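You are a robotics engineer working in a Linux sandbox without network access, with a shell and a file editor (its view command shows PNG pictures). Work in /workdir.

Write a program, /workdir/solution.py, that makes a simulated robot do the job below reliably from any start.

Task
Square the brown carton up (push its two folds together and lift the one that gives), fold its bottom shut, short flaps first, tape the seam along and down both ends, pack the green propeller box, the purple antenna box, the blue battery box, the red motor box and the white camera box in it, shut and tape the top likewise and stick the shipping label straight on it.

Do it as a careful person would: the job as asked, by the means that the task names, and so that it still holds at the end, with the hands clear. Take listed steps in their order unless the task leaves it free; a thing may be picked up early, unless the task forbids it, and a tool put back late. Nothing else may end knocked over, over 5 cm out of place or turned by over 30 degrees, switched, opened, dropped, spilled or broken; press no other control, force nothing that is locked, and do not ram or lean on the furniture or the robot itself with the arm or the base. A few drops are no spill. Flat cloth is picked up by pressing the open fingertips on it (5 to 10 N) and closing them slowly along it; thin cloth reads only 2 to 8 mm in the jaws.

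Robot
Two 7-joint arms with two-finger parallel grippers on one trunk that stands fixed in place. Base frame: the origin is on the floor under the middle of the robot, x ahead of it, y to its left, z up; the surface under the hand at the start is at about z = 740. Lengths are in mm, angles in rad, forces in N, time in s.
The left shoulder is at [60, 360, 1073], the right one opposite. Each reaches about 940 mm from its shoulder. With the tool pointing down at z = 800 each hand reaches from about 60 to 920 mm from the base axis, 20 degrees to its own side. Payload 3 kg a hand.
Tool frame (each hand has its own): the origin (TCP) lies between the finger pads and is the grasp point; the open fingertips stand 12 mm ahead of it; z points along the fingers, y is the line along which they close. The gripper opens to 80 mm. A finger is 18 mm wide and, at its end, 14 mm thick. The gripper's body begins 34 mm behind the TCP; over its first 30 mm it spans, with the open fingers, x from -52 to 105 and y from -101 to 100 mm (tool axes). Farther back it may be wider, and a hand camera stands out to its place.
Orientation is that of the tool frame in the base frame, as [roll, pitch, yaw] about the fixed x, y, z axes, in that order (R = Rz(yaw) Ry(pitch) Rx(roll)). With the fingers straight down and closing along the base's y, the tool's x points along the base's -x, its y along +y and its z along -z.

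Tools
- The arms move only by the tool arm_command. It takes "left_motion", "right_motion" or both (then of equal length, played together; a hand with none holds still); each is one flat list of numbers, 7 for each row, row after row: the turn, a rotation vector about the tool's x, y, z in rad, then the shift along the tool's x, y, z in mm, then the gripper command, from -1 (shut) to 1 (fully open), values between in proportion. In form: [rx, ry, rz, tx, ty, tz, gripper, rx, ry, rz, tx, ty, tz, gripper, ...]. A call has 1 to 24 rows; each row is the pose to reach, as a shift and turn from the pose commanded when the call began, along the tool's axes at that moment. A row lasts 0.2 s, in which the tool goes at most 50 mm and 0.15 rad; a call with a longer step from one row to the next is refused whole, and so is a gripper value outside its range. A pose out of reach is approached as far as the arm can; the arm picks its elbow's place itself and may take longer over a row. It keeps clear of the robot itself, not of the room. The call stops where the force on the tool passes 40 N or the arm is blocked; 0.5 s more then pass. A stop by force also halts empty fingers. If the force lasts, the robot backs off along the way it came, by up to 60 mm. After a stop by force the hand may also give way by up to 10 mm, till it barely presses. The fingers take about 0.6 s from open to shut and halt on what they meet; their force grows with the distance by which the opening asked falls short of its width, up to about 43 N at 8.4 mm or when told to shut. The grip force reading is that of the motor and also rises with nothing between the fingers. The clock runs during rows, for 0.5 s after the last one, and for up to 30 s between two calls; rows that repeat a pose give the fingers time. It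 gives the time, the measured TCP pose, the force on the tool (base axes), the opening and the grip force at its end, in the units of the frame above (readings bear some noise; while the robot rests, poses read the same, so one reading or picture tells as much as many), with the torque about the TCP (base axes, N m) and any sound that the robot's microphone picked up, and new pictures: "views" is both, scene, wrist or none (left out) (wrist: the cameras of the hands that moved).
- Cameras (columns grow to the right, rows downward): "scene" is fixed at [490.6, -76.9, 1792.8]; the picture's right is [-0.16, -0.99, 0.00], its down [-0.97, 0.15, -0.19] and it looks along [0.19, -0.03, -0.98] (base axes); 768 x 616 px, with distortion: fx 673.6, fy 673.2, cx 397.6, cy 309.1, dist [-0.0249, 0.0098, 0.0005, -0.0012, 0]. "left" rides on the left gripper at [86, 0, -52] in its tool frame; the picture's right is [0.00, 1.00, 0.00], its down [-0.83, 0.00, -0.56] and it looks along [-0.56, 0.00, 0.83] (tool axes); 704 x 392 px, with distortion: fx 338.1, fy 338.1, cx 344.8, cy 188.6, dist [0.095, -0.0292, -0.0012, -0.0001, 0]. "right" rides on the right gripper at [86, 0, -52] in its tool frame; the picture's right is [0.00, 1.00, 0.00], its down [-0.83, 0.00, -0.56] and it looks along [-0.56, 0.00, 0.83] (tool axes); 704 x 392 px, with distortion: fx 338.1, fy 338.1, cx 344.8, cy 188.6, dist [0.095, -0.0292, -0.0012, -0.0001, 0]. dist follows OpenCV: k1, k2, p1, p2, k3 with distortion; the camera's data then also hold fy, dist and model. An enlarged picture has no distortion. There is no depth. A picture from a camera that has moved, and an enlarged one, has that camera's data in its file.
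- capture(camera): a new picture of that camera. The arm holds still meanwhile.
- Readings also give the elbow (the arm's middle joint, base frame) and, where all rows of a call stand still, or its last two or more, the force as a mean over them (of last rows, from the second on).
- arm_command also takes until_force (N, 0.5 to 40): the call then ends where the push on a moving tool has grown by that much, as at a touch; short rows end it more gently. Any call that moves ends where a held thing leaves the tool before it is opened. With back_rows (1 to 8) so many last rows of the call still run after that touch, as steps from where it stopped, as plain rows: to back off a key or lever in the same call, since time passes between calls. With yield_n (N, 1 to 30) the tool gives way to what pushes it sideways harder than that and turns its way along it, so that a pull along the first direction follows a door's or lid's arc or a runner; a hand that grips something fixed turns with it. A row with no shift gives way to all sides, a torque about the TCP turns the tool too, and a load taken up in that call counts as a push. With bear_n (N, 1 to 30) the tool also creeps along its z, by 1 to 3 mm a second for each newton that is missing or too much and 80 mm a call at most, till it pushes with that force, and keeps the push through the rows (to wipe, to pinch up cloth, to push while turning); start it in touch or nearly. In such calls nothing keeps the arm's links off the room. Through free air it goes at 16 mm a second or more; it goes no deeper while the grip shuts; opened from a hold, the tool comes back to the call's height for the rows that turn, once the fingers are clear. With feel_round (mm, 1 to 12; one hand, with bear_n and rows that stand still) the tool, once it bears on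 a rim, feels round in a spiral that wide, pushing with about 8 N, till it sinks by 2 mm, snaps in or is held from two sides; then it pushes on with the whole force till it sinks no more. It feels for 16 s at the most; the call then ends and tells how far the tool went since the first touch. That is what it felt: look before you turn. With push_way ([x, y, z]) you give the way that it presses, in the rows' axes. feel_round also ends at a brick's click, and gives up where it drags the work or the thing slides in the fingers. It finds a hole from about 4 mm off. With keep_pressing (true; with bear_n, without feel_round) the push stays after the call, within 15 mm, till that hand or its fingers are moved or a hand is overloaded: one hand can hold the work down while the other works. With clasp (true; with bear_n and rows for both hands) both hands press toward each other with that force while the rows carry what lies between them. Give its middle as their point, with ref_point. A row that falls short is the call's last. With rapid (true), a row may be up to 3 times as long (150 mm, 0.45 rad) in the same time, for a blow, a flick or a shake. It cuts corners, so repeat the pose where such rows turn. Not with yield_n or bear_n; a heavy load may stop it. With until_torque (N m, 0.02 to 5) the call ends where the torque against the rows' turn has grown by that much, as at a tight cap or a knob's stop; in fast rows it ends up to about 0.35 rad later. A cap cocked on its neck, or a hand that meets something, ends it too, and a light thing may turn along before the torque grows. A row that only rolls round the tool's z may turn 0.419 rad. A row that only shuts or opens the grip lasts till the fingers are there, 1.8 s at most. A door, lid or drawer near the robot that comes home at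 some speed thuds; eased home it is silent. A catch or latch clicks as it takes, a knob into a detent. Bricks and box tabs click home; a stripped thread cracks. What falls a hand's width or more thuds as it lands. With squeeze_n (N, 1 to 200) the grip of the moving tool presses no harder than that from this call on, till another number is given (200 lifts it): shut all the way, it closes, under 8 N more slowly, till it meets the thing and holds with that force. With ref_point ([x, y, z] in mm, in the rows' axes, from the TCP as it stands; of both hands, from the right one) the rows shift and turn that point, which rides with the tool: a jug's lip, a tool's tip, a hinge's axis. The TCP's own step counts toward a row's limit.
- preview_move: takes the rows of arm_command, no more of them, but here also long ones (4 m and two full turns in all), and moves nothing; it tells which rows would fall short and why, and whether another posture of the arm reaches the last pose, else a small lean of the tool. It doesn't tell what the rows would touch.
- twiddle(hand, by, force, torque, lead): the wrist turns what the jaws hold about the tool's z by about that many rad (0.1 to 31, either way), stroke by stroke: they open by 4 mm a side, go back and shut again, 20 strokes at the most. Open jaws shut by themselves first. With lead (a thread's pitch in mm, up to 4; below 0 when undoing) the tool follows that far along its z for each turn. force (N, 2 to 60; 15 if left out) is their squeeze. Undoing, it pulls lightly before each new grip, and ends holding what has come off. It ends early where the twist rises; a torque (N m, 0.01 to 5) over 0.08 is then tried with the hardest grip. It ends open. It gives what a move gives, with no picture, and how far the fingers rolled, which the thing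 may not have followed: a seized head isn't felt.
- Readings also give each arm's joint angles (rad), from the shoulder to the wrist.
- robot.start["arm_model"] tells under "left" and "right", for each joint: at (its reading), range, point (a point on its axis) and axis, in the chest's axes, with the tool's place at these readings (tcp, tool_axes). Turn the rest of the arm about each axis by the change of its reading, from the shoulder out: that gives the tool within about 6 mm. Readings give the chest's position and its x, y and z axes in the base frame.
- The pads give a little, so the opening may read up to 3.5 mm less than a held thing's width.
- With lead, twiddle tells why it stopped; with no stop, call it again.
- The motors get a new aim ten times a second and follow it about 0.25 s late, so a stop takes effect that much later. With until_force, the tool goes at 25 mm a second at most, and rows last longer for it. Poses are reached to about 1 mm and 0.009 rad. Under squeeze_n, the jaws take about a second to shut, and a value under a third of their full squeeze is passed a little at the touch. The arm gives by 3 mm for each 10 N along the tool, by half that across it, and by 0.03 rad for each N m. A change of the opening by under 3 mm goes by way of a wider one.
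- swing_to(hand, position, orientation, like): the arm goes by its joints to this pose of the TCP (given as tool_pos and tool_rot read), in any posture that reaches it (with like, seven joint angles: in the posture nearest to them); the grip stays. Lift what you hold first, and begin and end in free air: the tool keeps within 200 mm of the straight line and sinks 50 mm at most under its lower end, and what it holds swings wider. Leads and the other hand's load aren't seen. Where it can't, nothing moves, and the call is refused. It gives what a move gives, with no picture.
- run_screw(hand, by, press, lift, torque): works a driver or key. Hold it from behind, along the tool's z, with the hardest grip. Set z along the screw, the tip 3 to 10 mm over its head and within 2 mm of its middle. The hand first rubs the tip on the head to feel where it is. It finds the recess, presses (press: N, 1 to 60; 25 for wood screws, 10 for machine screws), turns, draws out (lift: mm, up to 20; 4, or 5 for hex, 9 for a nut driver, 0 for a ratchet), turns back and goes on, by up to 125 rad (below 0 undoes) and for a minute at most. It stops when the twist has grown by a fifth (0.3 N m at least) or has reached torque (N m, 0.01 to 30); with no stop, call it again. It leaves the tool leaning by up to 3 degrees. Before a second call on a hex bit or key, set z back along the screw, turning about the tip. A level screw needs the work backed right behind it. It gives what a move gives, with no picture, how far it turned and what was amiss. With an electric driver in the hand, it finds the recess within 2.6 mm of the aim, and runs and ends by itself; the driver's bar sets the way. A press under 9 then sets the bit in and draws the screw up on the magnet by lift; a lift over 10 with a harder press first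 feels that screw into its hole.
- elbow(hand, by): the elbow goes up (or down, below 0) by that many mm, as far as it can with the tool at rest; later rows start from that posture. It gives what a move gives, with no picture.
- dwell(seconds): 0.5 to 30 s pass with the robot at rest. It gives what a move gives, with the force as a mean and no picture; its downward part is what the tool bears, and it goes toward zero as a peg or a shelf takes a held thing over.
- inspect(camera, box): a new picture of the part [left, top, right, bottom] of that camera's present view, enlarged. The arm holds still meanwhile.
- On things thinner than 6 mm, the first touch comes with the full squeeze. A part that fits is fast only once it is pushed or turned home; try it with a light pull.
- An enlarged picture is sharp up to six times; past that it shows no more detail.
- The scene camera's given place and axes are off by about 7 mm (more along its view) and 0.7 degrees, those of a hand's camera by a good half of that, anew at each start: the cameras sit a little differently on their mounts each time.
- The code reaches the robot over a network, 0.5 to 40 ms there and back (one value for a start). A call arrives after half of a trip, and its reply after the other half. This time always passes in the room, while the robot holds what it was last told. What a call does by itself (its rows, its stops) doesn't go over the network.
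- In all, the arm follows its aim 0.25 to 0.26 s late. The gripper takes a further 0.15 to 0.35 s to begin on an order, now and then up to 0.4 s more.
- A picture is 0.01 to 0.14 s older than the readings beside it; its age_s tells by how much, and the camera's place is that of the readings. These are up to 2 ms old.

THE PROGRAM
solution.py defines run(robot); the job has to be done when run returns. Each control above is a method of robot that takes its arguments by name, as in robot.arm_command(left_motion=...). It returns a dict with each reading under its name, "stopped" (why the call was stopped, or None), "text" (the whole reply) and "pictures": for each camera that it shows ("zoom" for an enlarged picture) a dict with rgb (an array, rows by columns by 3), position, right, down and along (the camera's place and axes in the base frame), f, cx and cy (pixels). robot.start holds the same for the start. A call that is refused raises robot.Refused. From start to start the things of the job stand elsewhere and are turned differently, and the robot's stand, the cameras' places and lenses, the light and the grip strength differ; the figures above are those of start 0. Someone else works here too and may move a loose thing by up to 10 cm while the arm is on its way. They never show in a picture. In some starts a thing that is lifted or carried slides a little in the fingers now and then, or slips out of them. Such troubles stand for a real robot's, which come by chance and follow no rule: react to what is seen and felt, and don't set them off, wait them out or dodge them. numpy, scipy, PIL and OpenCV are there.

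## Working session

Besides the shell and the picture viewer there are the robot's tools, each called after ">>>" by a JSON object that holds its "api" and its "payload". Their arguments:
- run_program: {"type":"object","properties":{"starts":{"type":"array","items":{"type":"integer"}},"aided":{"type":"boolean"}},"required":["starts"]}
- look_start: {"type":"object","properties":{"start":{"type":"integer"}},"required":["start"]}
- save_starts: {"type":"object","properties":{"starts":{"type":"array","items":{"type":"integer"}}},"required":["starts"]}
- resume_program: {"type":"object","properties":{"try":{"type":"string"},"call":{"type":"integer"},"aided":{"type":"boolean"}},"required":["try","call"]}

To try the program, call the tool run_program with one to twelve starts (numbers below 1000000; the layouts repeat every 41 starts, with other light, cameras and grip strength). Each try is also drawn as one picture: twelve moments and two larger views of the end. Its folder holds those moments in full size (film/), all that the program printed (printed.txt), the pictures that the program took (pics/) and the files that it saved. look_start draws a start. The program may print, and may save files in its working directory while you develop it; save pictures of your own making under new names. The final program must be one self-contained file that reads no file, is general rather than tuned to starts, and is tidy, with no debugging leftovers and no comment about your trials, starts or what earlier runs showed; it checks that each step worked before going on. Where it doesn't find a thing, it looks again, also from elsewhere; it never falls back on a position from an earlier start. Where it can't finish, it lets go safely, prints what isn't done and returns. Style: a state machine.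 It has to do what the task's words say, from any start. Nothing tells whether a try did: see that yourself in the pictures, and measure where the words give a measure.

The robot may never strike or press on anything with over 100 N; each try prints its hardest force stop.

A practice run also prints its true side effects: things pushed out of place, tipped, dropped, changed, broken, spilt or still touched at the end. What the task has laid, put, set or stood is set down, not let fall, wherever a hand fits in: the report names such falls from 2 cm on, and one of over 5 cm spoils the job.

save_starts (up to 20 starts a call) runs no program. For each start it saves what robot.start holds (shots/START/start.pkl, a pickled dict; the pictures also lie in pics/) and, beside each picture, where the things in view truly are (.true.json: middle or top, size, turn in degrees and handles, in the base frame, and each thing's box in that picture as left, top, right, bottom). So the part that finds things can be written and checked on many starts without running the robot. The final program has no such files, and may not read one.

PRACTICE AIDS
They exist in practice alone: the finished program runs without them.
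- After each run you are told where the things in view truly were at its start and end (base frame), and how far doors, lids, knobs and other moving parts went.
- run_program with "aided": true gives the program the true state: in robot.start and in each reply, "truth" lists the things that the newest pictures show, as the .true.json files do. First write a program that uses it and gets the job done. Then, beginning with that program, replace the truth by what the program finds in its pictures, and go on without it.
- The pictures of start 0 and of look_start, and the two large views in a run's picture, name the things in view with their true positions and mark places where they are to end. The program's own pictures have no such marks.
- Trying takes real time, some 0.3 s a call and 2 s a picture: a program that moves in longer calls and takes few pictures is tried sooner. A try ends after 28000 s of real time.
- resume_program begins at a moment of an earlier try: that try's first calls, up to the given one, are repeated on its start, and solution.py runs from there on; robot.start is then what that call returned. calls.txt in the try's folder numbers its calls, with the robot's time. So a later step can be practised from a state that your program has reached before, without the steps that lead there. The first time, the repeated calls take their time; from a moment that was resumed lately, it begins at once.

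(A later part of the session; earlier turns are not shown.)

```bash
cd /workdir; cat src/30_vision*
```

```text
# ---------------------------------------------------------------- vision

EDGE_BINS = 12                  # directions of edges that are told apart
UNSEEN = 0.15                   # what a point out of sight counts for
Fit = namedtuple('Fit', 'place extra edges colour seen')


def ramp(value, zero, one):
    return np.clip((value - zero) / (one - zero), 0, 1)


# Colours, from the logarithms of red/green, blue/green and brightness, each relative to the table's.
COLOURS = {
    'red': lambda a, b, v: ramp(a, .35, .6) * ramp(b, -.8, -.5),
    'green': lambda a, b, v: ramp(a, -.25, -.45) * ramp(b, .3, .1),
    'blue': lambda a, b, v: ramp(a, -.35, -.55) * ramp(b, .45, .65),
    'purple': lambda a, b, v: ramp(a, -.3, -.15) * ramp(b, .45, .65),
    'orange': lambda a, b, v: ramp(b, -.45, -.75),
    'white': lambda a, b, v: ramp(b, .08, .2) * ramp(b, .7, .55) * ramp(a, -.5, -.35) * ramp(v, -.8, -.4),
    'brown': lambda a, b, v: ramp(np.abs(a), .25, .15) * ramp(b, .22, .12) * ramp(b, -.7, -.5),
    'dark': lambda a, b, v: ramp(v, -.4, -.7) * ramp(b, -.2, .1),
}


class View:
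    """An undistorted picture with its camera, and maps of its edges and colours."""

    def __init__(self, picture):
        self.eye = np.array(picture['position'], float)
        self.axes = np.column_stack([picture['right'], picture['down'], picture['along']])
        self.focal = np.array([picture['f'], picture.get('fy', picture['f'])])
        self.centre = np.array([picture['cx'], picture['cy']])
        self.height, self.width = picture['rgb'].shape[:2]
        lens = np.array([[self.focal[0], 0, self.centre[0]], [0, self.focal[1], self.centre[1]], [0, 0, 1]])
        u, v = cv2.initUndistortRectifyMap(lens, np.array(picture.get('dist', np.zeros(5)), float), None, lens,
                                           (self.width, self.height), cv2.CV_32FC1)
        self.rgb = cv2.remap(picture['rgb'], u, v, cv2.INTER_CUBIC, borderMode=cv2.BORDER_REPLICATE)
        self.valid = (u > 2) & (u < self.width - 3) & (v > 2) & (v < self.height - 3)
        self.valid[[0, -1]] = self.valid[:, [0, -1]] = False
        self.wood = np.zeros(3)
        self.tool = None
        self.maps = {}

    def remount(self, turn, shift):
        """Turn and shift the camera in the frame of its tool."""
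        origin, axes, _ = self.tool
        self.eye = origin + axes @ (turn @ axes.T @ (self.eye - origin) + shift)
        self.axes = axes @ turn @ axes.T @ self.axes

    def project(self, points):
        seen = (points - self.eye) @ self.axes
        return self.centre + self.focal * seen[..., :2] / np.maximum(seen[..., 2:], 1.0)

    def on_plane(self, pixels, z):
        pixels = np.asarray(pixels, float)
        rays = np.concatenate([(pixels - self.centre) / self.focal, np.ones_like(pixels[..., :1])], -1) @ self.axes.T
        return self.eye + rays * (z - self.eye[2]) / np.minimum(rays[..., 2:], -1e-3)

    def cover(self, blocks):
        """Leave out the parts of the picture that these blocks fill."""
        mask = np.zeros((self.height, self.width), np.uint8)
        for block in blocks:
            corners = block.corners()
            ahead = (corners - self.eye) @ self.axes[:, 2] > 10
            if ahead.sum() > 3:
                cv2.fillConvexPoly(mask, cv2.convexHull(self.project(corners[ahead]).astype(np.int32)), 1)
        self.valid &= mask == 0

    def tones(self):
        if 'tones' not in self.maps:
            red, green, blue = np.moveaxis(np.log(cv2.GaussianBlur(self.rgb.astype(np.float32), (0, 0), .8) + 4), -1, 0)
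            self.maps['tones'] = np.stack([red - green, blue - green, green])
        return self.maps['tones']

    def colour(self, name):
        if name not in self.maps:
            share = COLOURS[name](*(self.tones() - self.wood[:, None, None].astype(np.float32)))
            self.maps[name] = np.where(self.valid, share, .3).astype(np.float32)
        return self.maps[name]

    def edges(self, spread=0):
        """Per direction, how surely a sharp edge runs through each pixel, or within the spread of it."""
        if ('edges', spread) in self.maps:
            return self.maps['edges', spread]
        if spread:
            near = np.ones((2 * spread + 1,) * 2, np.uint8)
            maps = [cv2.GaussianBlur(cv2.dilate(m, near), (0, 0), spread / 2) - cv2.blur(m, (41, 41))
                    for m in self.edges()]
        else:
            picture = np.log(self.rgb.astype(np.float32) + 12)
            fine, broad = (self.gradient_forms(picture, sigma) for sigma in (.9, 3.))
            maps = []
            for angle in np.arange(EDGE_BINS) * np.pi / EDGE_BINS:
                weights = np.float32([np.cos(angle) ** 2, np.sin(2 * angle), np.sin(angle) ** 2])
                across = np.maximum(fine @ weights, 0)
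                along = np.maximum(fine[..., 0] + fine[..., 2] - across, 0)
                sharp = np.sqrt(across) - .7 * np.sqrt(along) - np.sqrt(np.maximum(broad @ weights, 0))
                sharp = np.maximum(sharp - .003, 0)
                maps.append(sharp / (sharp + .025))
        self.maps['edges', spread] = np.where(self.valid, np.array(maps), np.float32(UNSEEN))
        return self.maps['edges', spread]

    @staticmethod
    def gradient_forms(picture, sigma):
        smooth = cv2.GaussianBlur(picture, (0, 0), sigma)
        du, dv = (cv2.Sobel(smooth, cv2.CV_32F, *order, scale=1 / 8) for order in ((1, 0), (0, 1)))
        return np.stack([cv2.transform(p, np.full((1, 3), 1 / 3)) for p in (du * du, du * dv, dv * dv)], -1)

    def index(self, pixels):
        u = np.clip(pixels[..., 0] + .5, 0, self.width - 1).astype(np.int32)
        return np.clip(pixels[..., 1] + .5, 0, self.height - 1).astype(np.int32), u

    def sweep(self, points, shifts):
        """The pixels' flat indices of points (columns) under each of many shifts (rows)."""
        a, b = np.float32((points - self.eye) @ self.axes).T, np.float32(shifts @ self.axes).T[..., None]
        nearness = 1 / np.maximum(a[2] + b[2], 1)
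        u, v = (np.clip((a[k] + b[k]) * nearness * float(self.focal[k]) + float(self.centre[k] + .5), 0, size - 1)
                for k, size in enumerate((self.width, self.height)))
        return v.astype(np.int32) * self.width + u.astype(np.int32)

    def tones_at(self, points):
        rows, columns = self.index(self.project(points))
        return self.tones()[:, rows, columns]

    def colour_at(self, name, points):
        return self.colour(name)[self.index(self.project(points))]

    def crossings(self, points, tangents):
        """For points of edges: their pixels, the normals in the picture and the normals' bins."""
        pixels = self.project(points)
        way = self.project(points + tangents) - pixels
        normals = unit(np.stack([-way[:, 1], way[:, 0] + 1e-9], -1))
        bins = np.round(np.arctan2(normals[:, 1], normals[:, 0]) * EDGE_BINS / np.pi).astype(int) % EDGE_BINS
        return pixels, normals, bins

    def edges_at(self, pixels, bins):
        """Edge evidence at pixels (points by offsets), interpolated."""
        u = np.clip(pixels[..., 0], 0, self.width - 1)
        v = np.clip(pixels[..., 1], 0, self.height - 1) + bins[:, None] * self.height
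        return cv2.remap(self.edges().reshape(-1, self.width), u.astype(np.float32), v.astype(np.float32),
                         cv2.INTER_LINEAR)

    def blobs(self, name, z, least):
        """Where the larger patches of a colour lie, if at this height."""
        mask = cv2.morphologyEx((self.colour(name) > .5).astype(np.uint8), cv2.MORPH_CLOSE, np.ones((5, 5), np.uint8))
        _, _, stats, centres = cv2.connectedComponentsWithStats(mask)
        found = []
        for area, centre in zip(stats[1:, cv2.CC_STAT_AREA], centres[1:]):
            point = self.on_plane(centre, z)
            size = area * (np.linalg.norm(point - self.eye) / self.focal[0]) ** 2
            if size > least:
                found.append((point, size))
        return found


def in_sight(view, points, blocks):
    pulled = points + unit(view.eye - points) * .8
    free = np.ones(len(points), bool)
    for block in blocks:
        free &= ~block.grown(-.05).blocks_sight(view.eye, pulled)
    return free


def placed(blocks, place):
    return [b.carried(place(), place.axes) for b in blocks]


def visible_edges(view, shape, place, screens=(), thin=1):
    """The samples of a shape's edges that nothing hides from this view."""
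    which, share = sample_lines(shape.lines, shape.spacing * thin)
    points = place.all(points_on(shape.lines, which, share))
    free = in_sight(view, points, placed(shape.blocks, place) + list(screens))
    return which[free], share[free]


def colour_probes(view, shape, place, screens=()):
    """Local points that should show a colour (+1), and points just outside the outline that should not (-1)."""
    probes = [(name, points, 1) for name, points in shape.spots]
    eye = place.local(view.eye)
    for block in shape.blocks:
        if block.colour:
            rim = shape.spacing
            inner, outer = block.grown(-rim).edges(), block.grown(rim).edges()
            inner, outer = (points_on(e, *sample_lines(e, 3 * rim)) for e in (inner, outer))
            probes += [(block.colour, inner, 1),
                       (block.colour, outer[~block.grown(rim / 2).blocks_sight(eye, outer, np.inf)], -1)]
    probes = [(n, p[in_sight(view, place.all(p), screens)], s) for n, p, s in probes]
    return [p for p in probes if len(p[1])]


def colour_score(view, probes, place, shifts):
    """How well the colours agree, from -1 to 1, for each shift of the place."""
    total, count = np.zeros(len(shifts)), 0
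    for name, points, sign in probes:
        total += sign * view.colour(name).take(view.sweep(place.all(points), shifts)).mean(1)
        count += sign > 0
    return total / max(count, 1)


def search(shape, views, about, radius, turns, screens=(), keep=3):
    """The most likely places within a radius of a place, with headings turned by the given angles."""
    step = max(shape.spacing * .8, radius / 25)
    steps = np.arange(-(radius // step), radius // step + 1) * step
    shifts = np.array([(x, y, 0) for x in steps for y in steps])
    scores = np.zeros((len(turns), len(shifts)))
    for view in views:
        spread = int(np.clip(.6 * step * view.focal[0] / np.linalg.norm(view.eye - about(z=TABLE + 40)), 2, 12))
        for row, turn in zip(scores, turns):
            place = about.moved(turn=turn)
            which, share = visible_edges(view, shape, place, screens, thin=2.5)
            if len(which):
                points = place.all(points_on(shape.lines, which, share))
                bins = view.crossings(points, unit(np.diff(shape.lines[which], axis=1)[:, 0]) @ place.axes.T)[2]
                row += view.edges(spread).take(view.sweep(points, shifts) + bins * view.valid.size).mean(1)
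            row += .5 * colour_score(view, colour_probes(view, shape, place, screens), place, shifts)
    found = []
    for rank in np.argsort(scores, axis=None)[:-300:-1]:
        turn, shift = np.unravel_index(rank, scores.shape)
        place = Place(*(about.xy + shifts[shift, :2]), about.yaw + turns[turn])
        if all(place.gap(p) > 2.5 * step or abs(wrap(place.yaw - p.yaw)) > 15 for p in found):
            found.append(place)
        if len(found) == keep:
            break
    return found


def align(lines_of, values, spans, views, samples_of):
    """Refine parameters till the lines that they give lie on the pictures' edges.

    The first three parameters are searched together and the others one by one, in narrowing ranges.
    """
    values, spans = np.array(values, float), np.array(spans, float)
    grid = np.array(list(itertools.product(np.linspace(-1, 1, 9), repeat=3)))
    line = np.linspace(-1, 1, 25)
    for scale in (1, .45, .18, .06):
        lines = lines_of(values)
        nudged = [lines_of(values + .01 * d) for d in np.diag(spans)]
        profiles, slopes = [], []
        for view in views:
            which, share = samples_of(view, values)
            points = points_on(lines, which, share)
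            pixels, normals, bins = view.crossings(points, unit(lines[which, 1] - lines[which, 0]))
            inside = view.valid[view.index(pixels)]
            if inside.sum() < 5:
                continue
            slope = np.column_stack([((view.project(points_on(n, which, share)) - pixels) * normals).sum(1)
                                     for n in nudged])[inside] * 100 * scale
            reach = np.abs(slope[:, :3]).sum(1).mean() * 2 + 2
            offsets = np.linspace(-reach, reach, 81)
            profile = view.edges_at(pixels[inside, None] + normals[inside, None] * offsets[:, None], bins[inside])
            blur = max(.4, np.abs(slope[:, :3]).max(1).mean() / 7) * 40 / reach
            profiles.append(cv2.GaussianBlur(profile, (2 * int(3 * blur + 1) + 1, 1), blur))
            slopes.append(slope * 40 / reach)
        if not profiles:
            break
        profile, slope = np.concatenate(profiles), np.concatenate(slopes)
        rows = np.arange(len(profile))

        def best(trials):
            columns = np.clip(trials @ slope.T + 40.5, 0, 80).astype(np.int32)
            return trials[np.argmax(profile[rows, columns].mean(1) - 1e-4 * (trials ** 2).sum(1))]

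        step = best(np.pad(grid, ((0, 0), (0, len(values) - 3))))
        for k in range(3, len(values)):
            step = best(step + np.outer(line, np.eye(len(values))[k]))
        values += step * spans * scale
    return values


def judge(shape, place, views, screens=()):
    """How well edges and colours agree with the shape at this place, and how much of it the best view shows."""
    edges, colours, seen = [], [], []
    for view in views:
        which, share = visible_edges(view, shape, place, screens)
        points = place.all(points_on(shape.lines, which, share))
        pixels, normals, bins = view.crossings(points, unit(np.diff(shape.lines[which], axis=1)[:, 0]) @ place.axes.T)
        inside = view.valid[view.index(pixels)]
        if inside.sum() > 5:
            across = pixels[inside, None] + normals[inside, None] * np.linspace(-1, 1, 3)[:, None]
            edges.append(view.edges_at(across, bins[inside]).max(1).mean())
            colours.append(colour_score(view, colour_probes(view, shape, place, screens), place, np.zeros((1, 3)))[0])
            seen.append(inside.mean())
    if not seen:
        return 0.0, 0.0, 0.0
    weights = np.square(seen)
    return np.average(edges, weights=weights), np.average(colours, weights=weights), max(seen)


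def refine(make, views, place, extra=(), extra_spans=(), screens=(), span=None):
    """Fit a shape's place, and the further parameters of its maker, from a near guess."""
    shape = make(*extra)
    size = np.abs(shape.lines[..., :2]).max()
    span = span or shape.spacing

    def lines_of(values):
        return Place(*values[:3]).all(make(*values[3:]).lines)

    def samples_of(view, values):
        return visible_edges(view, make(*values[3:]), Place(*values[:3]), screens)

    values = align(lines_of, [*place, *extra], [span, span, np.degrees(span / size), *extra_spans], views, samples_of)
    place, extra = Place(*values[:3]), tuple(values[3:])
    return Fit(place, extra, *judge(make(*extra), place, views, screens))


def merit(fit):
    return (fit.edges + fit.colour) * min(1.0, .3 + fit.seen)


def calibrate(view, origin, axes, opening):
    """How the hand's camera truly sits, from its view of the pads: a shift in the tool's axes and a roll.

    Also gives how well the pads' outline was matched.
    """
    pads = pads_shape(opening)
    which, share = sample_lines(pads, 1.0)
    local = points_on(pads, which, share)
    points = origin + local @ axes.T
    pixels, normals, bins = view.crossings(points, unit(np.diff(pads[which], axis=1)[:, 0]) @ axes.T)
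    middles = view.project(origin + np.outer(np.sign(local[:, 1]), Y * (opening / 2 + 3)) @ axes.T)
    outward = 2.5 * normals * np.sign(((pixels - middles) * normals).sum(1, keepdims=True))
    shifts = np.array(list(itertools.product(np.arange(-14, 14.1), repeat=3)))
    trials = view.project(points - (shifts @ axes.T)[:, None])
    bright = np.where(view.valid, view.tones()[2], np.nan)
    contrast = np.clip(bright[view.index(trials + outward)] - bright[view.index(trials - outward)], -.8, .8)
    guess = shifts[np.argmax(np.nan_to_num(contrast, nan=.2).mean(1))]

    def lines_of(values):
        return view.eye + (origin + (pads - values[:3]) @ axes.T - view.eye) @ rot(view.axes[:, 2], values[3])

    values = align(lines_of, [*guess, 0], [1.5, 1.5, 1.5, 1], [view], lambda *_: (which, share))
    pixels = view.project(points_on(lines_of(values), which, share))
    return values[:3], values[3], view.edges_at(pixels[:, None], bins).mean()


def best_fit(make, views, guesses, **options):
    fits = [refine(make, views, guess, **options) for guess in guesses]
    return max(fits, key=merit, default=None)


def find_near(shape, views, place, screens=()):
    return refine(lambda: shape, views, search(shape, views, place, 16, np.arange(-6, 7, 3), screens, keep=1)[0],
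                  screens=screens)


def patches(views, colour, z, least, most):
    """Places on the table where patches of a colour and of about the right size are seen."""
    found = []
    for view in views:
        for point, size in view.blobs(colour, z, least):
            on_table = 200 < point[0] < 1150 and -850 < point[1] < 750
            if size < most and on_table and all(np.linalg.norm(point - p) > 20 for p in found):
                found.append(point)
    return found


def showing(views, point):
    return [v for v in views if v.valid[v.index(v.project(point))]]


def find_box(views, colour, size, screens=()):
    length, width, height = size
    shape, fits = box_shape(colour, size), []
    turns = np.arange(0, 90 if length == width else 180, 7.5)
    for point in patches(views, colour, TABLE + height / 2, .2 * length * width, 4 * length * width):
        near = showing(views, point)
        guesses = search(shape, near, Place(*point[:2], 0), 20, turns, screens, keep=2)
        fits.append(best_fit(lambda: shape, near, guesses, screens=screens))
    return max(fits, key=merit, default=None)


def find_gun(views, screens=()):
    shape, fits = gun_shape(), []
    for hub in patches(views, 'red', TABLE + 54, 2500, 9000):
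        near = showing(views, hub)
        poses = [Place(*hub[:2], yaw).moved(-36, -8) for yaw in range(-180, 180, 5)]
        pose = max(poses, key=lambda p: sum(colour_score(v, colour_probes(v, shape, p), p, np.zeros((1, 3)))[0]
                                            for v in near))
        guesses = search(shape, near, pose, 15, np.arange(-6, 7, 3), screens, keep=1)
        fits.append(best_fit(lambda: shape, near, guesses, screens=screens))
    return max(fits, key=merit, default=None)


def find_feeder(views):
    shape, fits = feeder_shape(), []
    for point in patches(views, 'white', LABEL_HEIGHT, 1500, 12000):
        near = showing(views, point)
        if any(v.colour_at('dark', circle(*point, 55)).mean() > .35 for v in near):
            fits.append(best_fit(lambda: shape, near, search(shape, near, Place(*point[:2], 0), 25,
                                                             np.arange(-180, 180, 8), keep=2)))
    return max(fits, key=merit, default=None)


def find_large(shape, views, about, radius, turns):
    """Find a large thing in a wide area: roughly first, then finely."""
    return max((find_near(shape, views, rough) for rough in search(shape, views, about, radius, turns, keep=4)),
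               key=merit)


def find_table_edge(views):
    """The x of the table's near edge, where the floor's colour gives way to the wood's."""
    xs = np.arange(100, 560, 4)
    points = np.array([[(x, y, TABLE) for y in range(-600, 400, 20)] for x in xs], float)
    wood = np.mean([view.colour_at('brown', points).mean(1) for view in views], axis=0)
    return float(xs[np.argmax(np.correlate(wood, np.repeat([-1, 1], 10), 'valid')) + 10])


def support(views, lines, blocks, spacing):
    """How many samples of these lines lie on edges, less a toll for each one in sight."""
    which, share = sample_lines(lines, spacing)
    points, tangents = points_on(lines, which, share), unit(np.diff(lines[which], axis=1)[:, 0])
    total = 0.0
    for view in views:
        pixels, normals, bins = view.crossings(points, tangents)
        free = in_sight(view, points, blocks) & view.valid[view.index(pixels)]
        if free.any():
            across = pixels[free, None] + normals[free, None] * np.linspace(-1.5, 1.5, 4)[:, None]
            total += (view.edges_at(across, bins[free]).max(1) - .25).sum()
    return total


def find_flaps(views, attitude, place, flaps, skew):
    """The angles of the upper flaps, each tried over its whole range; a hidden one keeps its guess."""
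    flaps = list(flaps)
    for k in (2, 3, 0, 1):
        def score(angle):
            blocks = placed(carton_shape(attitude, flaps[:k] + [angle] + flaps[k + 1:], skew).blocks, place)
            return support(views, blocks[k].edges(), blocks, 8) - 2 * min(1, abs(angle - flaps[k]) / 30)
        flaps[k] = max(np.arange(-100, 101, 3), key=score)
    return flaps


def find_carton(views, attitude, about, flaps, skew, radius):
    """Fit the opened carton; the fit's further parameters are the four flaps and the skew."""
    def make(*extra):
        return carton_shape(attitude, extra[:4], extra[4])

    shape = make(*flaps, skew)
    guesses = [about]
    if radius > 30:
        guesses = search(shape, views, about, radius, np.arange(-30, 31, 5))
    guesses = [search(shape, views, guess, 17, np.arange(-6, 7, 3), keep=1)[0] for guess in guesses]
    fit = best_fit(make, views, guesses, extra=(*flaps, skew), extra_spans=(10, 10, 10, 10, 8))
    if attitude != 'lying':
        flaps = find_flaps(views, attitude, fit.place, fit.extra[:4], fit.extra[4])
        fit = refine(make, views, fit.place, (*flaps, fit.extra[4]), (4, 4, 4, 4, 3), span=5)
    return fit


def area_inside(view, colour, place):
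    """How many square mm of a colour lie in the upright carton."""
    floor = np.array([(x, y, TABLE + 45) for x in range(-96, 97, 4) for y in range(-68, 69, 4)], float)
    return 16 * np.sum(view.colour_at(colour, place.all(floor)) > .5)


def tape_cover(view, place, points):
    """The share of these points on the carton's middle plane whose colour differs from the card's on both sides."""
    middle, *sides = (view.tones_at(place.all(points + y * Y))[:2] for y in (0, -42, 42))
    return np.mean(np.min([np.linalg.norm(middle - side, axis=0) for side in sides], axis=0) > .1)


class Eyes:
    """Takes pictures and keeps what is known of the cameras: their true mounting and the table's colour in each."""

    def __init__(self, robot):
        self.robot = robot
        self.mounts = {hand: (np.eye(3), np.zeros(3)) for hand in HANDS}
        self.wood = {}

    def look(self, camera):
        reply = self.robot.capture(camera=camera)
        view = View(reply['pictures'][camera])
        view.wood = self.wood.get(camera, view.wood)
        if camera in HANDS:
            view.tool = origin, axes, opening = tool_pose(reply, camera)
            view.remount(*self.mounts[camera])
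            view.cover([block.carried(origin, axes) for block in finger_blocks(opening)])
        return view

    def mount(self, hand):
        """Correct a hand camera's place by its view of the open fingers. Tells whether they were seen well."""
        reply = self.robot.capture(camera=hand)
        view = View(reply['pictures'][hand])
        origin, axes, opening = tool_pose(reply, hand)
        shift, roll, evidence = calibrate(view, origin, axes, opening)
        if evidence > .35:
            eye, turn = (view.eye - origin) @ axes, rot(view.axes[:, 2] @ axes, roll)
            self.mounts[hand] = turn, shift + eye - turn @ eye
        return evidence > .35

    def trim(self, hand, views, shape, place):
        """Correct the camera's remaining tilt, in these views too: the last two must agree on a flat thing's place."""
        fits = [refine(lambda: shape, [view], place) for view in views[-2:]]
        if min(fit.edges for fit in fits) < .4 or min(fit.seen for fit in fits) < .45:
            return
        point = place(z=TABLE + 10)
        drifts = []
        for view in views[-2:]:
            moves = np.cross(view.axes.T[:2], point - view.tool[0])
            ray = point - view.eye
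            drifts.append((moves - np.outer(moves[:, 2], ray / ray[2]))[:, :2].T)
        tilt = np.linalg.solve(drifts[0] - drifts[1], fits[1].place.xy - fits[0].place.xy)
        if np.linalg.norm(tilt) < .03:
            turn = Rotation.from_rotvec(views[0].axes[:, :2] @ tilt @ views[0].tool[1]).as_matrix()
            self.mounts[hand] = tuple(turn @ part for part in self.mounts[hand])
            for view in views:
                view.remount(turn, np.zeros(3))

    def learn_wood(self, camera, views):
        points = np.array([(x, y, TABLE) for x in range(420, 800, 10) for y in range(-650, 300, 10)], float)
        tones = [view.tones_at(points)[:, view.valid[view.index(view.project(points))]] for view in views]
        self.wood[camera] = np.median(np.hstack(tones), axis=1)
        for view in views:
            view.wood = self.wood[camera]


def tool_pose(reply, hand):
    axes = Rotation.from_euler('xyz', reply[hand + '_tool_rot']).as_matrix()
    return np.array(reply[hand + '_tool_pos'], float), axes, reply[hand + '_opening']
```

```bash
cd /workdir; cat src/40_paths* src/50_arms*
```

```text
# ---------------------------------------------------------------- hand poses and paths

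DOWN = np.diag([-1.0, 1.0, -1.0])       # fingers down, closing along y, the camera toward -x
SHOULDERS = {hand: np.array([60, 360 * SIDE[hand], 1073]) for hand in HANDS}
CAMERA = np.array([86, 0, -52.0])       # in the tool's frame
GAZE = unit([-.45, 0, .89])             # the middle of the picture's part above the fingers
HIGH = TABLE + 370                      # clear of everything on the table
GUN_GRIP = np.array([-40, -17.6, 0])    # in the gun's frame
ROLLER = np.array([142, -51, 0])
ROLLER_RADIUS = 12.0
FAR_WALL = HALF_LONG + CARD / 2 + ROLLER_RADIUS     # the roller's x on an end wall
FAR_LEAN, NEAR_LEAN = 15.0, -50.0       # of the gun at the two end walls
WALL_TAPE = 65.0                        # how far down the end walls the tape goes
STAND_OFFSET = 42.0                     # of the clasp from the lying carton's middle, upward
FLIP_OFFSET = 21.0                      # of the clasp from half the walls' height, toward the top


class Pose(namedtuple('Pose', 'point axes opening', defaults=[None])):
    """A pose of a tool; an opening of None leaves the fingers as they are."""

    def shifted(self, by):
        return self._replace(point=self.point + by)

    def back(self, by):
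        return self.shifted(-by * self.axes[:, 2])

    def raised(self, z):
        return self._replace(point=at_height(self.point, max(z, self.point[2])))

    def opened(self, opening):
        return self._replace(opening=opening)

    def within(self, place):
        return Pose(place.all(self.point), place.axes @ self.axes, self.opening)

    def carried(self, old, new):
        """The same pose relative to a thing that went from one place to another."""
        return Pose(old.local(self.point), old.axes.T @ self.axes, self.opening).within(new)


def fingertip(point, axes, opening=None, x=0.0, y=0.0):
    """The pose that brings the spot (x, y) of the fingertips' plane to a point."""
    return Pose(np.asarray(point, float) - axes @ [x, y, 12], axes, opening)


def downward(azimuth=0.0, pitch=0.0):
    return rot(Z, azimuth) @ rot(Y, pitch) @ DOWN


def sideways(hand, lean, twist=0.0):
    """The hand comes from its own side, leaning by this much from upright, the camera on top."""
    return rot(Y, twist) @ rot(X, -SIDE[hand] * lean) @ downward(90 * SIDE[hand])


def gaze(point, axes, distance):
    """The pose from which the hand's camera sees a point."""
    return Pose(point - axes @ (CAMERA + GAZE * distance), axes, 80)


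def azimuth_of(axes):
    return np.degrees(np.arctan2(-axes[0, 1], axes[1, 1]))


def easy_posture(hand, pose):
    """Rough joint angles (rad) for a pose, with the elbow up."""
    s = SIDE[hand]
    reach = pose.back(207).point - SHOULDERS[hand]
    forearm = unit(reach - at_height(.25 * reach, 280))
    normal, hinge = unit(np.cross(Z, reach)), np.cross(forearm, pose.axes[:, 2])
    roll = np.arctan2(np.cross(normal, hinge) @ forearm, normal @ hinge)
    x, y, z = -forearm @ pose.axes
    last = np.radians(wrap(s * np.degrees(np.arctan2(y, x)) + 45) - 45)
    return [-s * np.arctan2(reach[1], reach[0]), .1, 0, 2.1, -s * roll, np.arccos(-z), last]


def turnable(hand, pose):
    """Whether the last joint is well within its range."""
    return -3.35 < easy_posture(hand, pose)[6] < 1.8


def reach_left(hand, pose):
    """How much farther the arm could stretch."""
    x, y, z = (SHOULDERS[hand] - pose.back(207).point) @ pose.axes
    return 715 - np.hypot(np.hypot(x, y) - 88, z)


def drawn_in(hand, pose):
    """The pose, shifted toward the shoulder as far as needed to reach it."""
    while reach_left(hand, pose) < 15:
        pose = pose.shifted(10 * unit(at_height(SHOULDERS[hand] - pose.point, 0)))
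    return pose


def hand_balls(pose):
    """The hand and wrist as rows of centre and radius."""
    half = (80 if pose.opening is None else pose.opening) / 2
    balls = [(0, y, z, 22) for y in (-79, -52, -26, 0, 26, 52, 79) for z in (-56, -84)]
    balls += [(-34, 0, -60, 20), (50, 0, -72, 18), (91, 0, -62, 24), (0, 0, -132, 50), (0, 0, -215, 95)]
    for s in (-1, 1):
        balls += [(0, s * (half + 7), 4, 8), (0, s * (half + 13), -11, 11), (0, s * (half + 14), -26, 12)]
        balls += [(x, s * 93, -42, 9) for x in (-11, 11)]
    balls = np.array(balls, float)
    balls[:, :3] = pose.point + balls[:, :3] @ pose.axes.T
    return balls


def block_balls(blocks, spacing=25):
    """Points on the edges of blocks, as balls without radius."""
    lines = np.concatenate([b.edges() for b in blocks])
    points = np.vstack([points_on(lines, *sample_lines(lines, spacing)), *(b.corners() for b in blocks)])
    return np.column_stack([points, np.zeros(len(points))])


def balls_along(poses):
    return np.vstack([hand_balls(pose) for pose in poses])


def balls_within(balls, place):
    return np.column_stack([place.all(balls[:, :3]), balls[:, 3]])


def clearance(balls, blocks):
    return min((np.min(b.distance(balls[:, :3]) - balls[:, 3]) for b in blocks), default=np.inf)


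def fold_pose(hand, angle, lift, bite):
    """A hand at its fold of the flat carton, opened to an angle, in the flat carton's frame.

    With a lift of 0 the long panel lies on the table, with 1 the two folds are level.
    """
    opened = np.radians(angle)
    rise = lift * np.arctan2(150 * np.sin(opened), 210 + 150 * np.cos(opened))
    hinge = np.array([0, -30, TABLE + np.interp(angle, [10, 60], [3.6, 6.6])])
    left = hinge + 210 * np.array([0, np.cos(rise), np.sin(rise)])
    right = hinge + 150 * np.array([0, -np.cos(opened - rise), np.sin(opened - rise)])
    inward = unit(right - left) * bite
    if hand == 'left':
        lean = np.clip(angle - np.degrees(rise) - 15, 8, np.interp(lift, [.3, 1], [35, 75]))
        return fingertip(left + inward, rot(X, -lean) @ downward(-90), 50, -9)
    return fingertip(right - inward, rot(X, np.interp(angle, [10, 60], [8, 30])) @ downward(90), 50, -9)


def squaring_path(hand):
    """Push the folds together, lift the one that gives, go on past square and come back."""
    stages = [(angle, np.clip((angle - 15) / 30, 0, 1)) for angle in (2, 2, 5, 8, 11, *range(15, 136, 5))]
    stages += [(angle, 1) for angle in range(130, 109, -5)] + [(105, .8), (105, .6), (102, .4), (100, .3), (96, .2)]
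    return [fold_pose(hand, angle, lift, np.interp(angle, [8, 25, 40], [9, 2, 0])) for angle, lift in stages]


def clasp_pose(hand, half, z, twist, lean=68):
    """A hand with both fingertips on a wall that is half a width from the middle."""
    return fingertip([0, SIDE[hand] * (half + 9 * abs(np.cos(np.radians(lean)))), z], sideways(hand, lean, twist), 60)


def flip_pose(hand, half, z, twist):
    return clasp_pose(hand, half, z, twist, np.interp(abs(twist), [0, 180], [68, 122]))


def short_flap_pose(hand, attitude, inward, up, roll=15):
    """One finger at a short flap, inward and up from its hinge, in the frame of the carton's long axis."""
    s, azimuth = (SIDE[hand], -90) if attitude == 'inverted' else (-SIDE[hand], -90 * SIDE[hand])
    axes = rot(Y, roll * s) @ downward(azimuth)
    point = [s * (HALF_LONG - inward), 0, MIDDLE[attitude] + SHORT_HINGE + up]
    return fingertip(point, axes, 80, y=-40 * s * np.sign(axes[0, 1]))


def short_flap_path(hand, attitude):
    """Fold a short flap in. The empty carton's flaps are bent far past flat, so that they stay down."""
    stages = [(-38, 115, 5), (-38, 48, 5), (-25, 48, 8), (0, 44), (20, 32), (29, 15), (29, 0), (29, -9)]
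    if attitude == 'inverted':
        stages += [(29, -15), (24, -30, 10), (18, -32, 7), (14, -32, 5), (10, -32, 3.5), (7, -32, 2),
                   (20, -25, 10), (29, -10)]
    return [short_flap_pose(hand, attitude, *stage) for stage in stages + [(29, 20), (20, 60, 10), (0, 115, 5)]]


def long_flap_pose(hand, attitude, angle, radius, off=0.0, x=82.0, inside=False):
    """The fingertips on the long flap at the hand's side, which is bent inward by an angle."""
    s = SIDE[hand]
    bent = rot(X, s * angle)
    normal = bent @ Y * (-s if inside else s)
    axes = sideways(hand, 45 if inside else 65)
    hinge = np.array([x, s * HALF_SHORT, MIDDLE[attitude] + LONG_HINGE])
    point = hinge + bent @ Z * radius + normal * (CARD / 2 + 9 * abs(axes[:, 0] @ normal) + off)
    return fingertip(point, axes, 40 if inside else 6)


def spreading_path(hand):
    """Bend a long top flap far outward from the inside, so that it stays out of the hand's way."""
    stages = [(0, 150, 20), (0, 100, 20), (0, 68, 20)]
    stages += [(-angle, np.interp(angle, [0, 45, 90], [68, 62, 54])) for angle in range(0, 151, 10)]
    stages += [(-angle, 54) for angle in range(135, 50, -15)] + [(-40, 150)]
    return [long_flap_pose(hand, 'upright', *stage, x=0, inside=True) for stage in stages]


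def closing_path(hand, attitude, angle, x=82.0):
    """Come behind a long flap that stands at an angle, and bend it flat."""
    if angle < -25:
        stages = [(-60, 160), (angle - 25, 105), (angle - 33, 60)]
    else:
        stages = [(0, 130, 60), (0, 45, 40), (min(angle, 45), 45, 18)]
    bends = np.linspace(max(stages[-1][0], -100), 90, int(90 - stages[-1][0]) // 10 + 1)
    stages += [(bend, np.interp(bend, [0, 50], [62 if angle < -25 else 45, 45])) for bend in bends] + [(90, 45, -2)]
    return [long_flap_pose(hand, attitude, *stage, x=x) for stage in stages]


def top_of(attitude):
    return MIDDLE[attitude] + LONG_HINGE + CARD / 2


def straddle_pose(attitude, angle, off=0.0, up=0.0):
    """The left hand bends its long flap with one finger; at 90 degrees the other finger is on the other flap."""
    point = np.array([-80, HALF_SHORT, MIDDLE[attitude] + LONG_HINGE + up]) + rot(X, angle) @ [0, CARD / 2 + off, 37]
    return fingertip(point, DOWN, 80, y=40)


def steady_pose(attitude, up, out=0.0):
    """The left hand holds the carton down beside the seam."""
    return fingertip([10, 55 + out, top_of(attitude) + up], sideways('left', 65), 50, -9)


def gun_pose(x, z, lean, y=0.0):
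    """The right hand with the gun's roller at this place; the handle leans toward +x by the angle."""
    gun = rot(Y, lean) @ np.column_stack([-Z, X, -Y])
    return Pose(np.array([x, y, z]) + gun @ (GUN_GRIP - ROLLER), gun @ DOWN)


def gun_balls(pose):
    """The gun in the hand."""
    balls = np.array([(36, 8, 0, 56), (142, -51, 0, 20), (95, -40, 0, 28), (-90, -17.6, 0, 18), (-140, -17.6, 0, 18)])
    balls[:, :3] = pose.point + (balls[:, :3] - GUN_GRIP) @ (pose.axes @ DOWN).T
    return balls


def label_pinch_pose():
    """The left hand's jaws over and under the label's free end, in the feeder's frame."""
    return fingertip([-35, 0, LABEL_HEIGHT], rot(Y, -55) @ downward(-90), 34)


def label_laying_pose(x, up, opening=None):
    return fingertip([x, 38, top_of('upright') + up], rot(Y, -42) @ downward(-90), opening)


def work_poses():
    """The poses that bound the work round the carton's spot, in its frame: by hand, and with the gun."""
    poses = {}
    for hand in HANDS:
        poses[hand] = [flip_pose(hand, half, MIDDLE['upright'] + FLIP_OFFSET, 0) for half in (75, 110)]
        poses[hand] += spreading_path(hand)[12:19:3] + closing_path(hand, 'upright', -75)[:5]
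        poses[hand] += short_flap_path(hand, 'upright')[:3]
        poses[hand] += [clasp_pose(hand, half, MIDDLE['inverted'], 45).shifted(STAND_OFFSET * X) for half in (105, 140)]
    taping = [gun_pose(x, top_of(attitude) + up, lean) for attitude in MIDDLE for x, up, lean in (
        (FAR_WALL + 14, -WALL_TAPE, FAR_LEAN), (FAR_WALL + 14, 20, FAR_LEAN),
        (-FAR_WALL - 14, 12, NEAR_LEAN), (-FAR_WALL - 30, -WALL_TAPE, NEAR_LEAN))]
    return poses, taping


def within_reach(hand, *poses):
    return all(turnable(hand, pose) and reach_left(hand, pose) > 12 for pose in poses)


def grasps(hand, place, size, pitches, at_end):
    """Ways to take a box, each with a measure of its awkwardness.

    At its end, a box is held by the top edge and hangs low once the hand is upright.
    """
    for quarter, pitch, roll in itertools.product(range(4), pitches, (0, -8, 8)):
        along, across = size[:2] if quarter % 2 == 0 else size[1::-1]
        if across > 50:
            continue
        turned = place.moved(turn=90 * quarter)
        axes = turned.axes @ rot(X, roll) @ downward(0, pitch)
        if at_end:
            pose = Pose(turned(along / 2, 0, TABLE + size[2]) + axes @ [4, 0, 1], axes, across + 24)
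        else:
            pose = Pose(turned(z=TABLE + size[2] - 1), axes, across + 24)
        if within_reach(hand, pose, pose.back(70)):
            yield pose, abs(pitch) / 6 + abs(roll) + abs(wrap(turned.yaw + 90 * SIDE[hand])) / 60


def presses(hand, place, size):
    """Ways to set the shut fingers on a box, each with a measure of its awkwardness."""
    ends = (0, 12 - size[0] / 2, size[0] / 2 - 12)
    for x, azimuth, pitch in itertools.product(ends, range(-180, 180, 30), (0, -20, 20, -32, 32, 45)):
        pose = fingertip(place(x, 0, TABLE + size[2]), downward(azimuth, pitch), 4, -9 * np.sign(pitch))
        if within_reach(hand, pose, pose.back(70)):
            yield pose, abs(x) / 2 + abs(pitch) / 6 + abs(wrap(azimuth + 90 * SIDE[hand])) / 60

# ---------------------------------------------------------------- arms


class Trouble(Exception):
    """A step did not go as it should."""


class Arms:
    """Moves the hands along poses given in the base frame."""

    def __init__(self, robot):
        self.robot, self.reply = robot, robot.start
        self.aim = {hand: self.pose(hand) for hand in HANDS}

    def pose(self, hand):
        return Pose(*tool_pose(self.reply, hand))

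    def opening(self, hand):
        return self.reply[hand + '_opening']

    def force(self, hand):
        return np.array(self.reply.get(hand + '_mean force', self.reply[hand + '_contact_force']))

    def _resume_from_reading(self, hand):
        self.aim[hand] = self.pose(hand).opened(self.aim[hand].opening)

    def _rows(self, paths, step, turn):
        """Cut the paths into rows. Paths with equally many poses keep in step."""
        legs = {}
        for hand, path in paths.items():
            legs[hand], last = [], self.aim[hand]
            for pose in path:
                pose = pose.opened(last.opening) if pose.opening is None else pose
                way = Rotation.from_matrix(last.axes.T @ pose.axes).as_rotvec()
                count = max(np.linalg.norm(pose.point - last.point) / step, np.degrees(np.linalg.norm(way)) / turn, 1)
                legs[hand].append((last, pose, way, math.ceil(count)))
                last = pose
        in_step = len({len(path) for path in paths.values()}) == 1
        rows = {hand: [] for hand in paths}
        for hand in paths:
            for k, (last, pose, way, count) in enumerate(legs[hand]):
                count = max(other[k][3] for other in legs.values()) if in_step else count
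                for share in np.arange(1, count + 1) / count:
                    rows[hand].append(Pose(last.point + (pose.point - last.point) * share,
                                           last.axes @ Rotation.from_rotvec(way * share).as_matrix(), pose.opening))
        length = max(len(r) for r in rows.values())
        return {hand: r + r[-1:] * (length - len(r)) for hand, r in rows.items()}, length

    def move(self, paths, step=48, turn=8.4, loaded=False, **options):
        """Follow a path of poses with each given hand. Tells whether a force that was asked for ended it.

        In free air the move also makes up for the arm's present error; a loaded move keeps the arm's tension.
        """
        if not loaded:
            for hand in paths:
                self._resume_from_reading(hand)
        rows, length = self._rows(paths, step, turn)
        for first in range(0, length, 24):
            motions = {}
            for hand in paths:
                start, numbers = self.aim[hand], []
                for row in rows[hand][first:first + 24]:
                    numbers += [*Rotation.from_matrix(start.axes.T @ row.axes).as_rotvec(),
                                *(row.point - start.point) @ start.axes, np.clip(row.opening / 40 - 1, -1, 1)]
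                    self.aim[hand] = row
                motions[hand + '_motion'] = [float(n) for n in numbers]
            self.reply = self.robot.arm_command(**motions, **options)
            stopped = self.reply['stopped']
            for hand in paths:
                short = np.linalg.norm(self.pose(hand).point - self.aim[hand].point)
                if stopped or 'bear_n' in options or short > 25:
                    self._resume_from_reading(hand)
                if short > 25 and not stopped and 'bear_n' not in options:
                    raise Trouble(f'the {hand} hand fell {short:.0f} mm short')
            if stopped and 'as was asked' in stopped:
                return True
            if stopped:
                raise Trouble(stopped)
        return False

    def go(self, hand, *path, **options):
        return self.move({hand: path}, **options)

    def both(self, path_of, place, **options):
        """Move both hands along the paths that a function gives for each, in a place's frame."""
        return self.move({hand: [pose.within(place) for pose in path_of(hand)] for hand in HANDS}, **options)

    def touch(self, hand, pose, force, **options):
        return self.go(hand, pose, until_force=force, step=3, loaded=True, **options)

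    def bear(self, hand, path, way, force, **options):
        """Follow a path while pressing along a way with a force."""
        push_way = [float(n) for n in way @ self.pose(hand).axes]
        self.go(hand, *path, bear_n=force, push_way=push_way, **options)

    def grip(self, hand, opening, **options):
        """Work the fingers where the hand is. Gives the opening that they reach."""
        self.go(hand, *[self.aim[hand].opened(opening)] * 3, loaded=True, **options)
        return self.opening(hand)

    def rise(self, hands, height):
        paths = {hand: [drawn_in(hand, self.pose(hand).raised(height).opened(None))] for hand in hands
                 if self.pose(hand).point[2] < height - 15}
        if paths:
            self.move(paths)

    def _turning_path(self, hand, pose):
        """A straight path to a pose that the joints can follow, or None if the arm has to swing there."""
        start = self.pose(hand)
        joints = np.array(self.reply[hand + '_joint angles'])
        if abs(joints[4] - easy_posture(hand, start)[4]) > 1.1:
            return None
        twist = SIDE[hand] * np.degrees(easy_posture(hand, pose)[6] - joints[6])
        tilt = np.cross(start.axes[:, 2], pose.axes[:, 2])
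        angle = np.arctan2(np.linalg.norm(tilt), start.axes[:, 2] @ pose.axes[:, 2])
        tilt = tilt * angle / max(np.linalg.norm(tilt), 1e-9)
        rest = (Rotation.from_rotvec(tilt).as_matrix() @ start.axes).T @ pose.axes
        roll = np.degrees(np.arctan2(rest[1, 0], rest[0, 0]))
        roll = -twist + wrap(roll + twist)
        return [Pose(start.point + (pose.point - start.point) * share,
                     Rotation.from_rotvec(tilt * share).as_matrix() @ start.axes @ rot(Z, roll * share), pose.opening)
                for share in (1 / 3, 2 / 3, 1)]

    def travel(self, poses, height=HIGH):
        """Bring hands to poses by way of a safe height, rolling the wrists the way that their joints allow."""
        self.rise(poses, height)
        paths = {}
        for hand, pose in poses.items():
            above = drawn_in(hand, pose.raised(height))
            path = self._turning_path(hand, above)
            if path is None:
                self.swing(hand, above)
            paths[hand] = (path or [above] * 3) + [pose]
        self.move(paths)

    def swing(self, hand, pose):
        """Go by the joints into the easy posture, well out on the hand's own side."""
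        aside = Pose(np.array([480, -170 + 380 * SIDE[hand], HIGH + 30]), pose.axes)
        try:
            self.reply = self.robot.swing_to(
                hand=hand, position=[float(n) for n in aside.point],
                orientation=[float(n) for n in Rotation.from_matrix(aside.axes).as_euler('xyz')],
                like=[float(n) for n in easy_posture(hand, aside)])
        except self.robot.Refused as refusal:
            raise Trouble(str(refusal)) from refusal
        self._resume_from_reading(hand)
        if self.reply['stopped']:
            raise Trouble(self.reply['stopped'])
```

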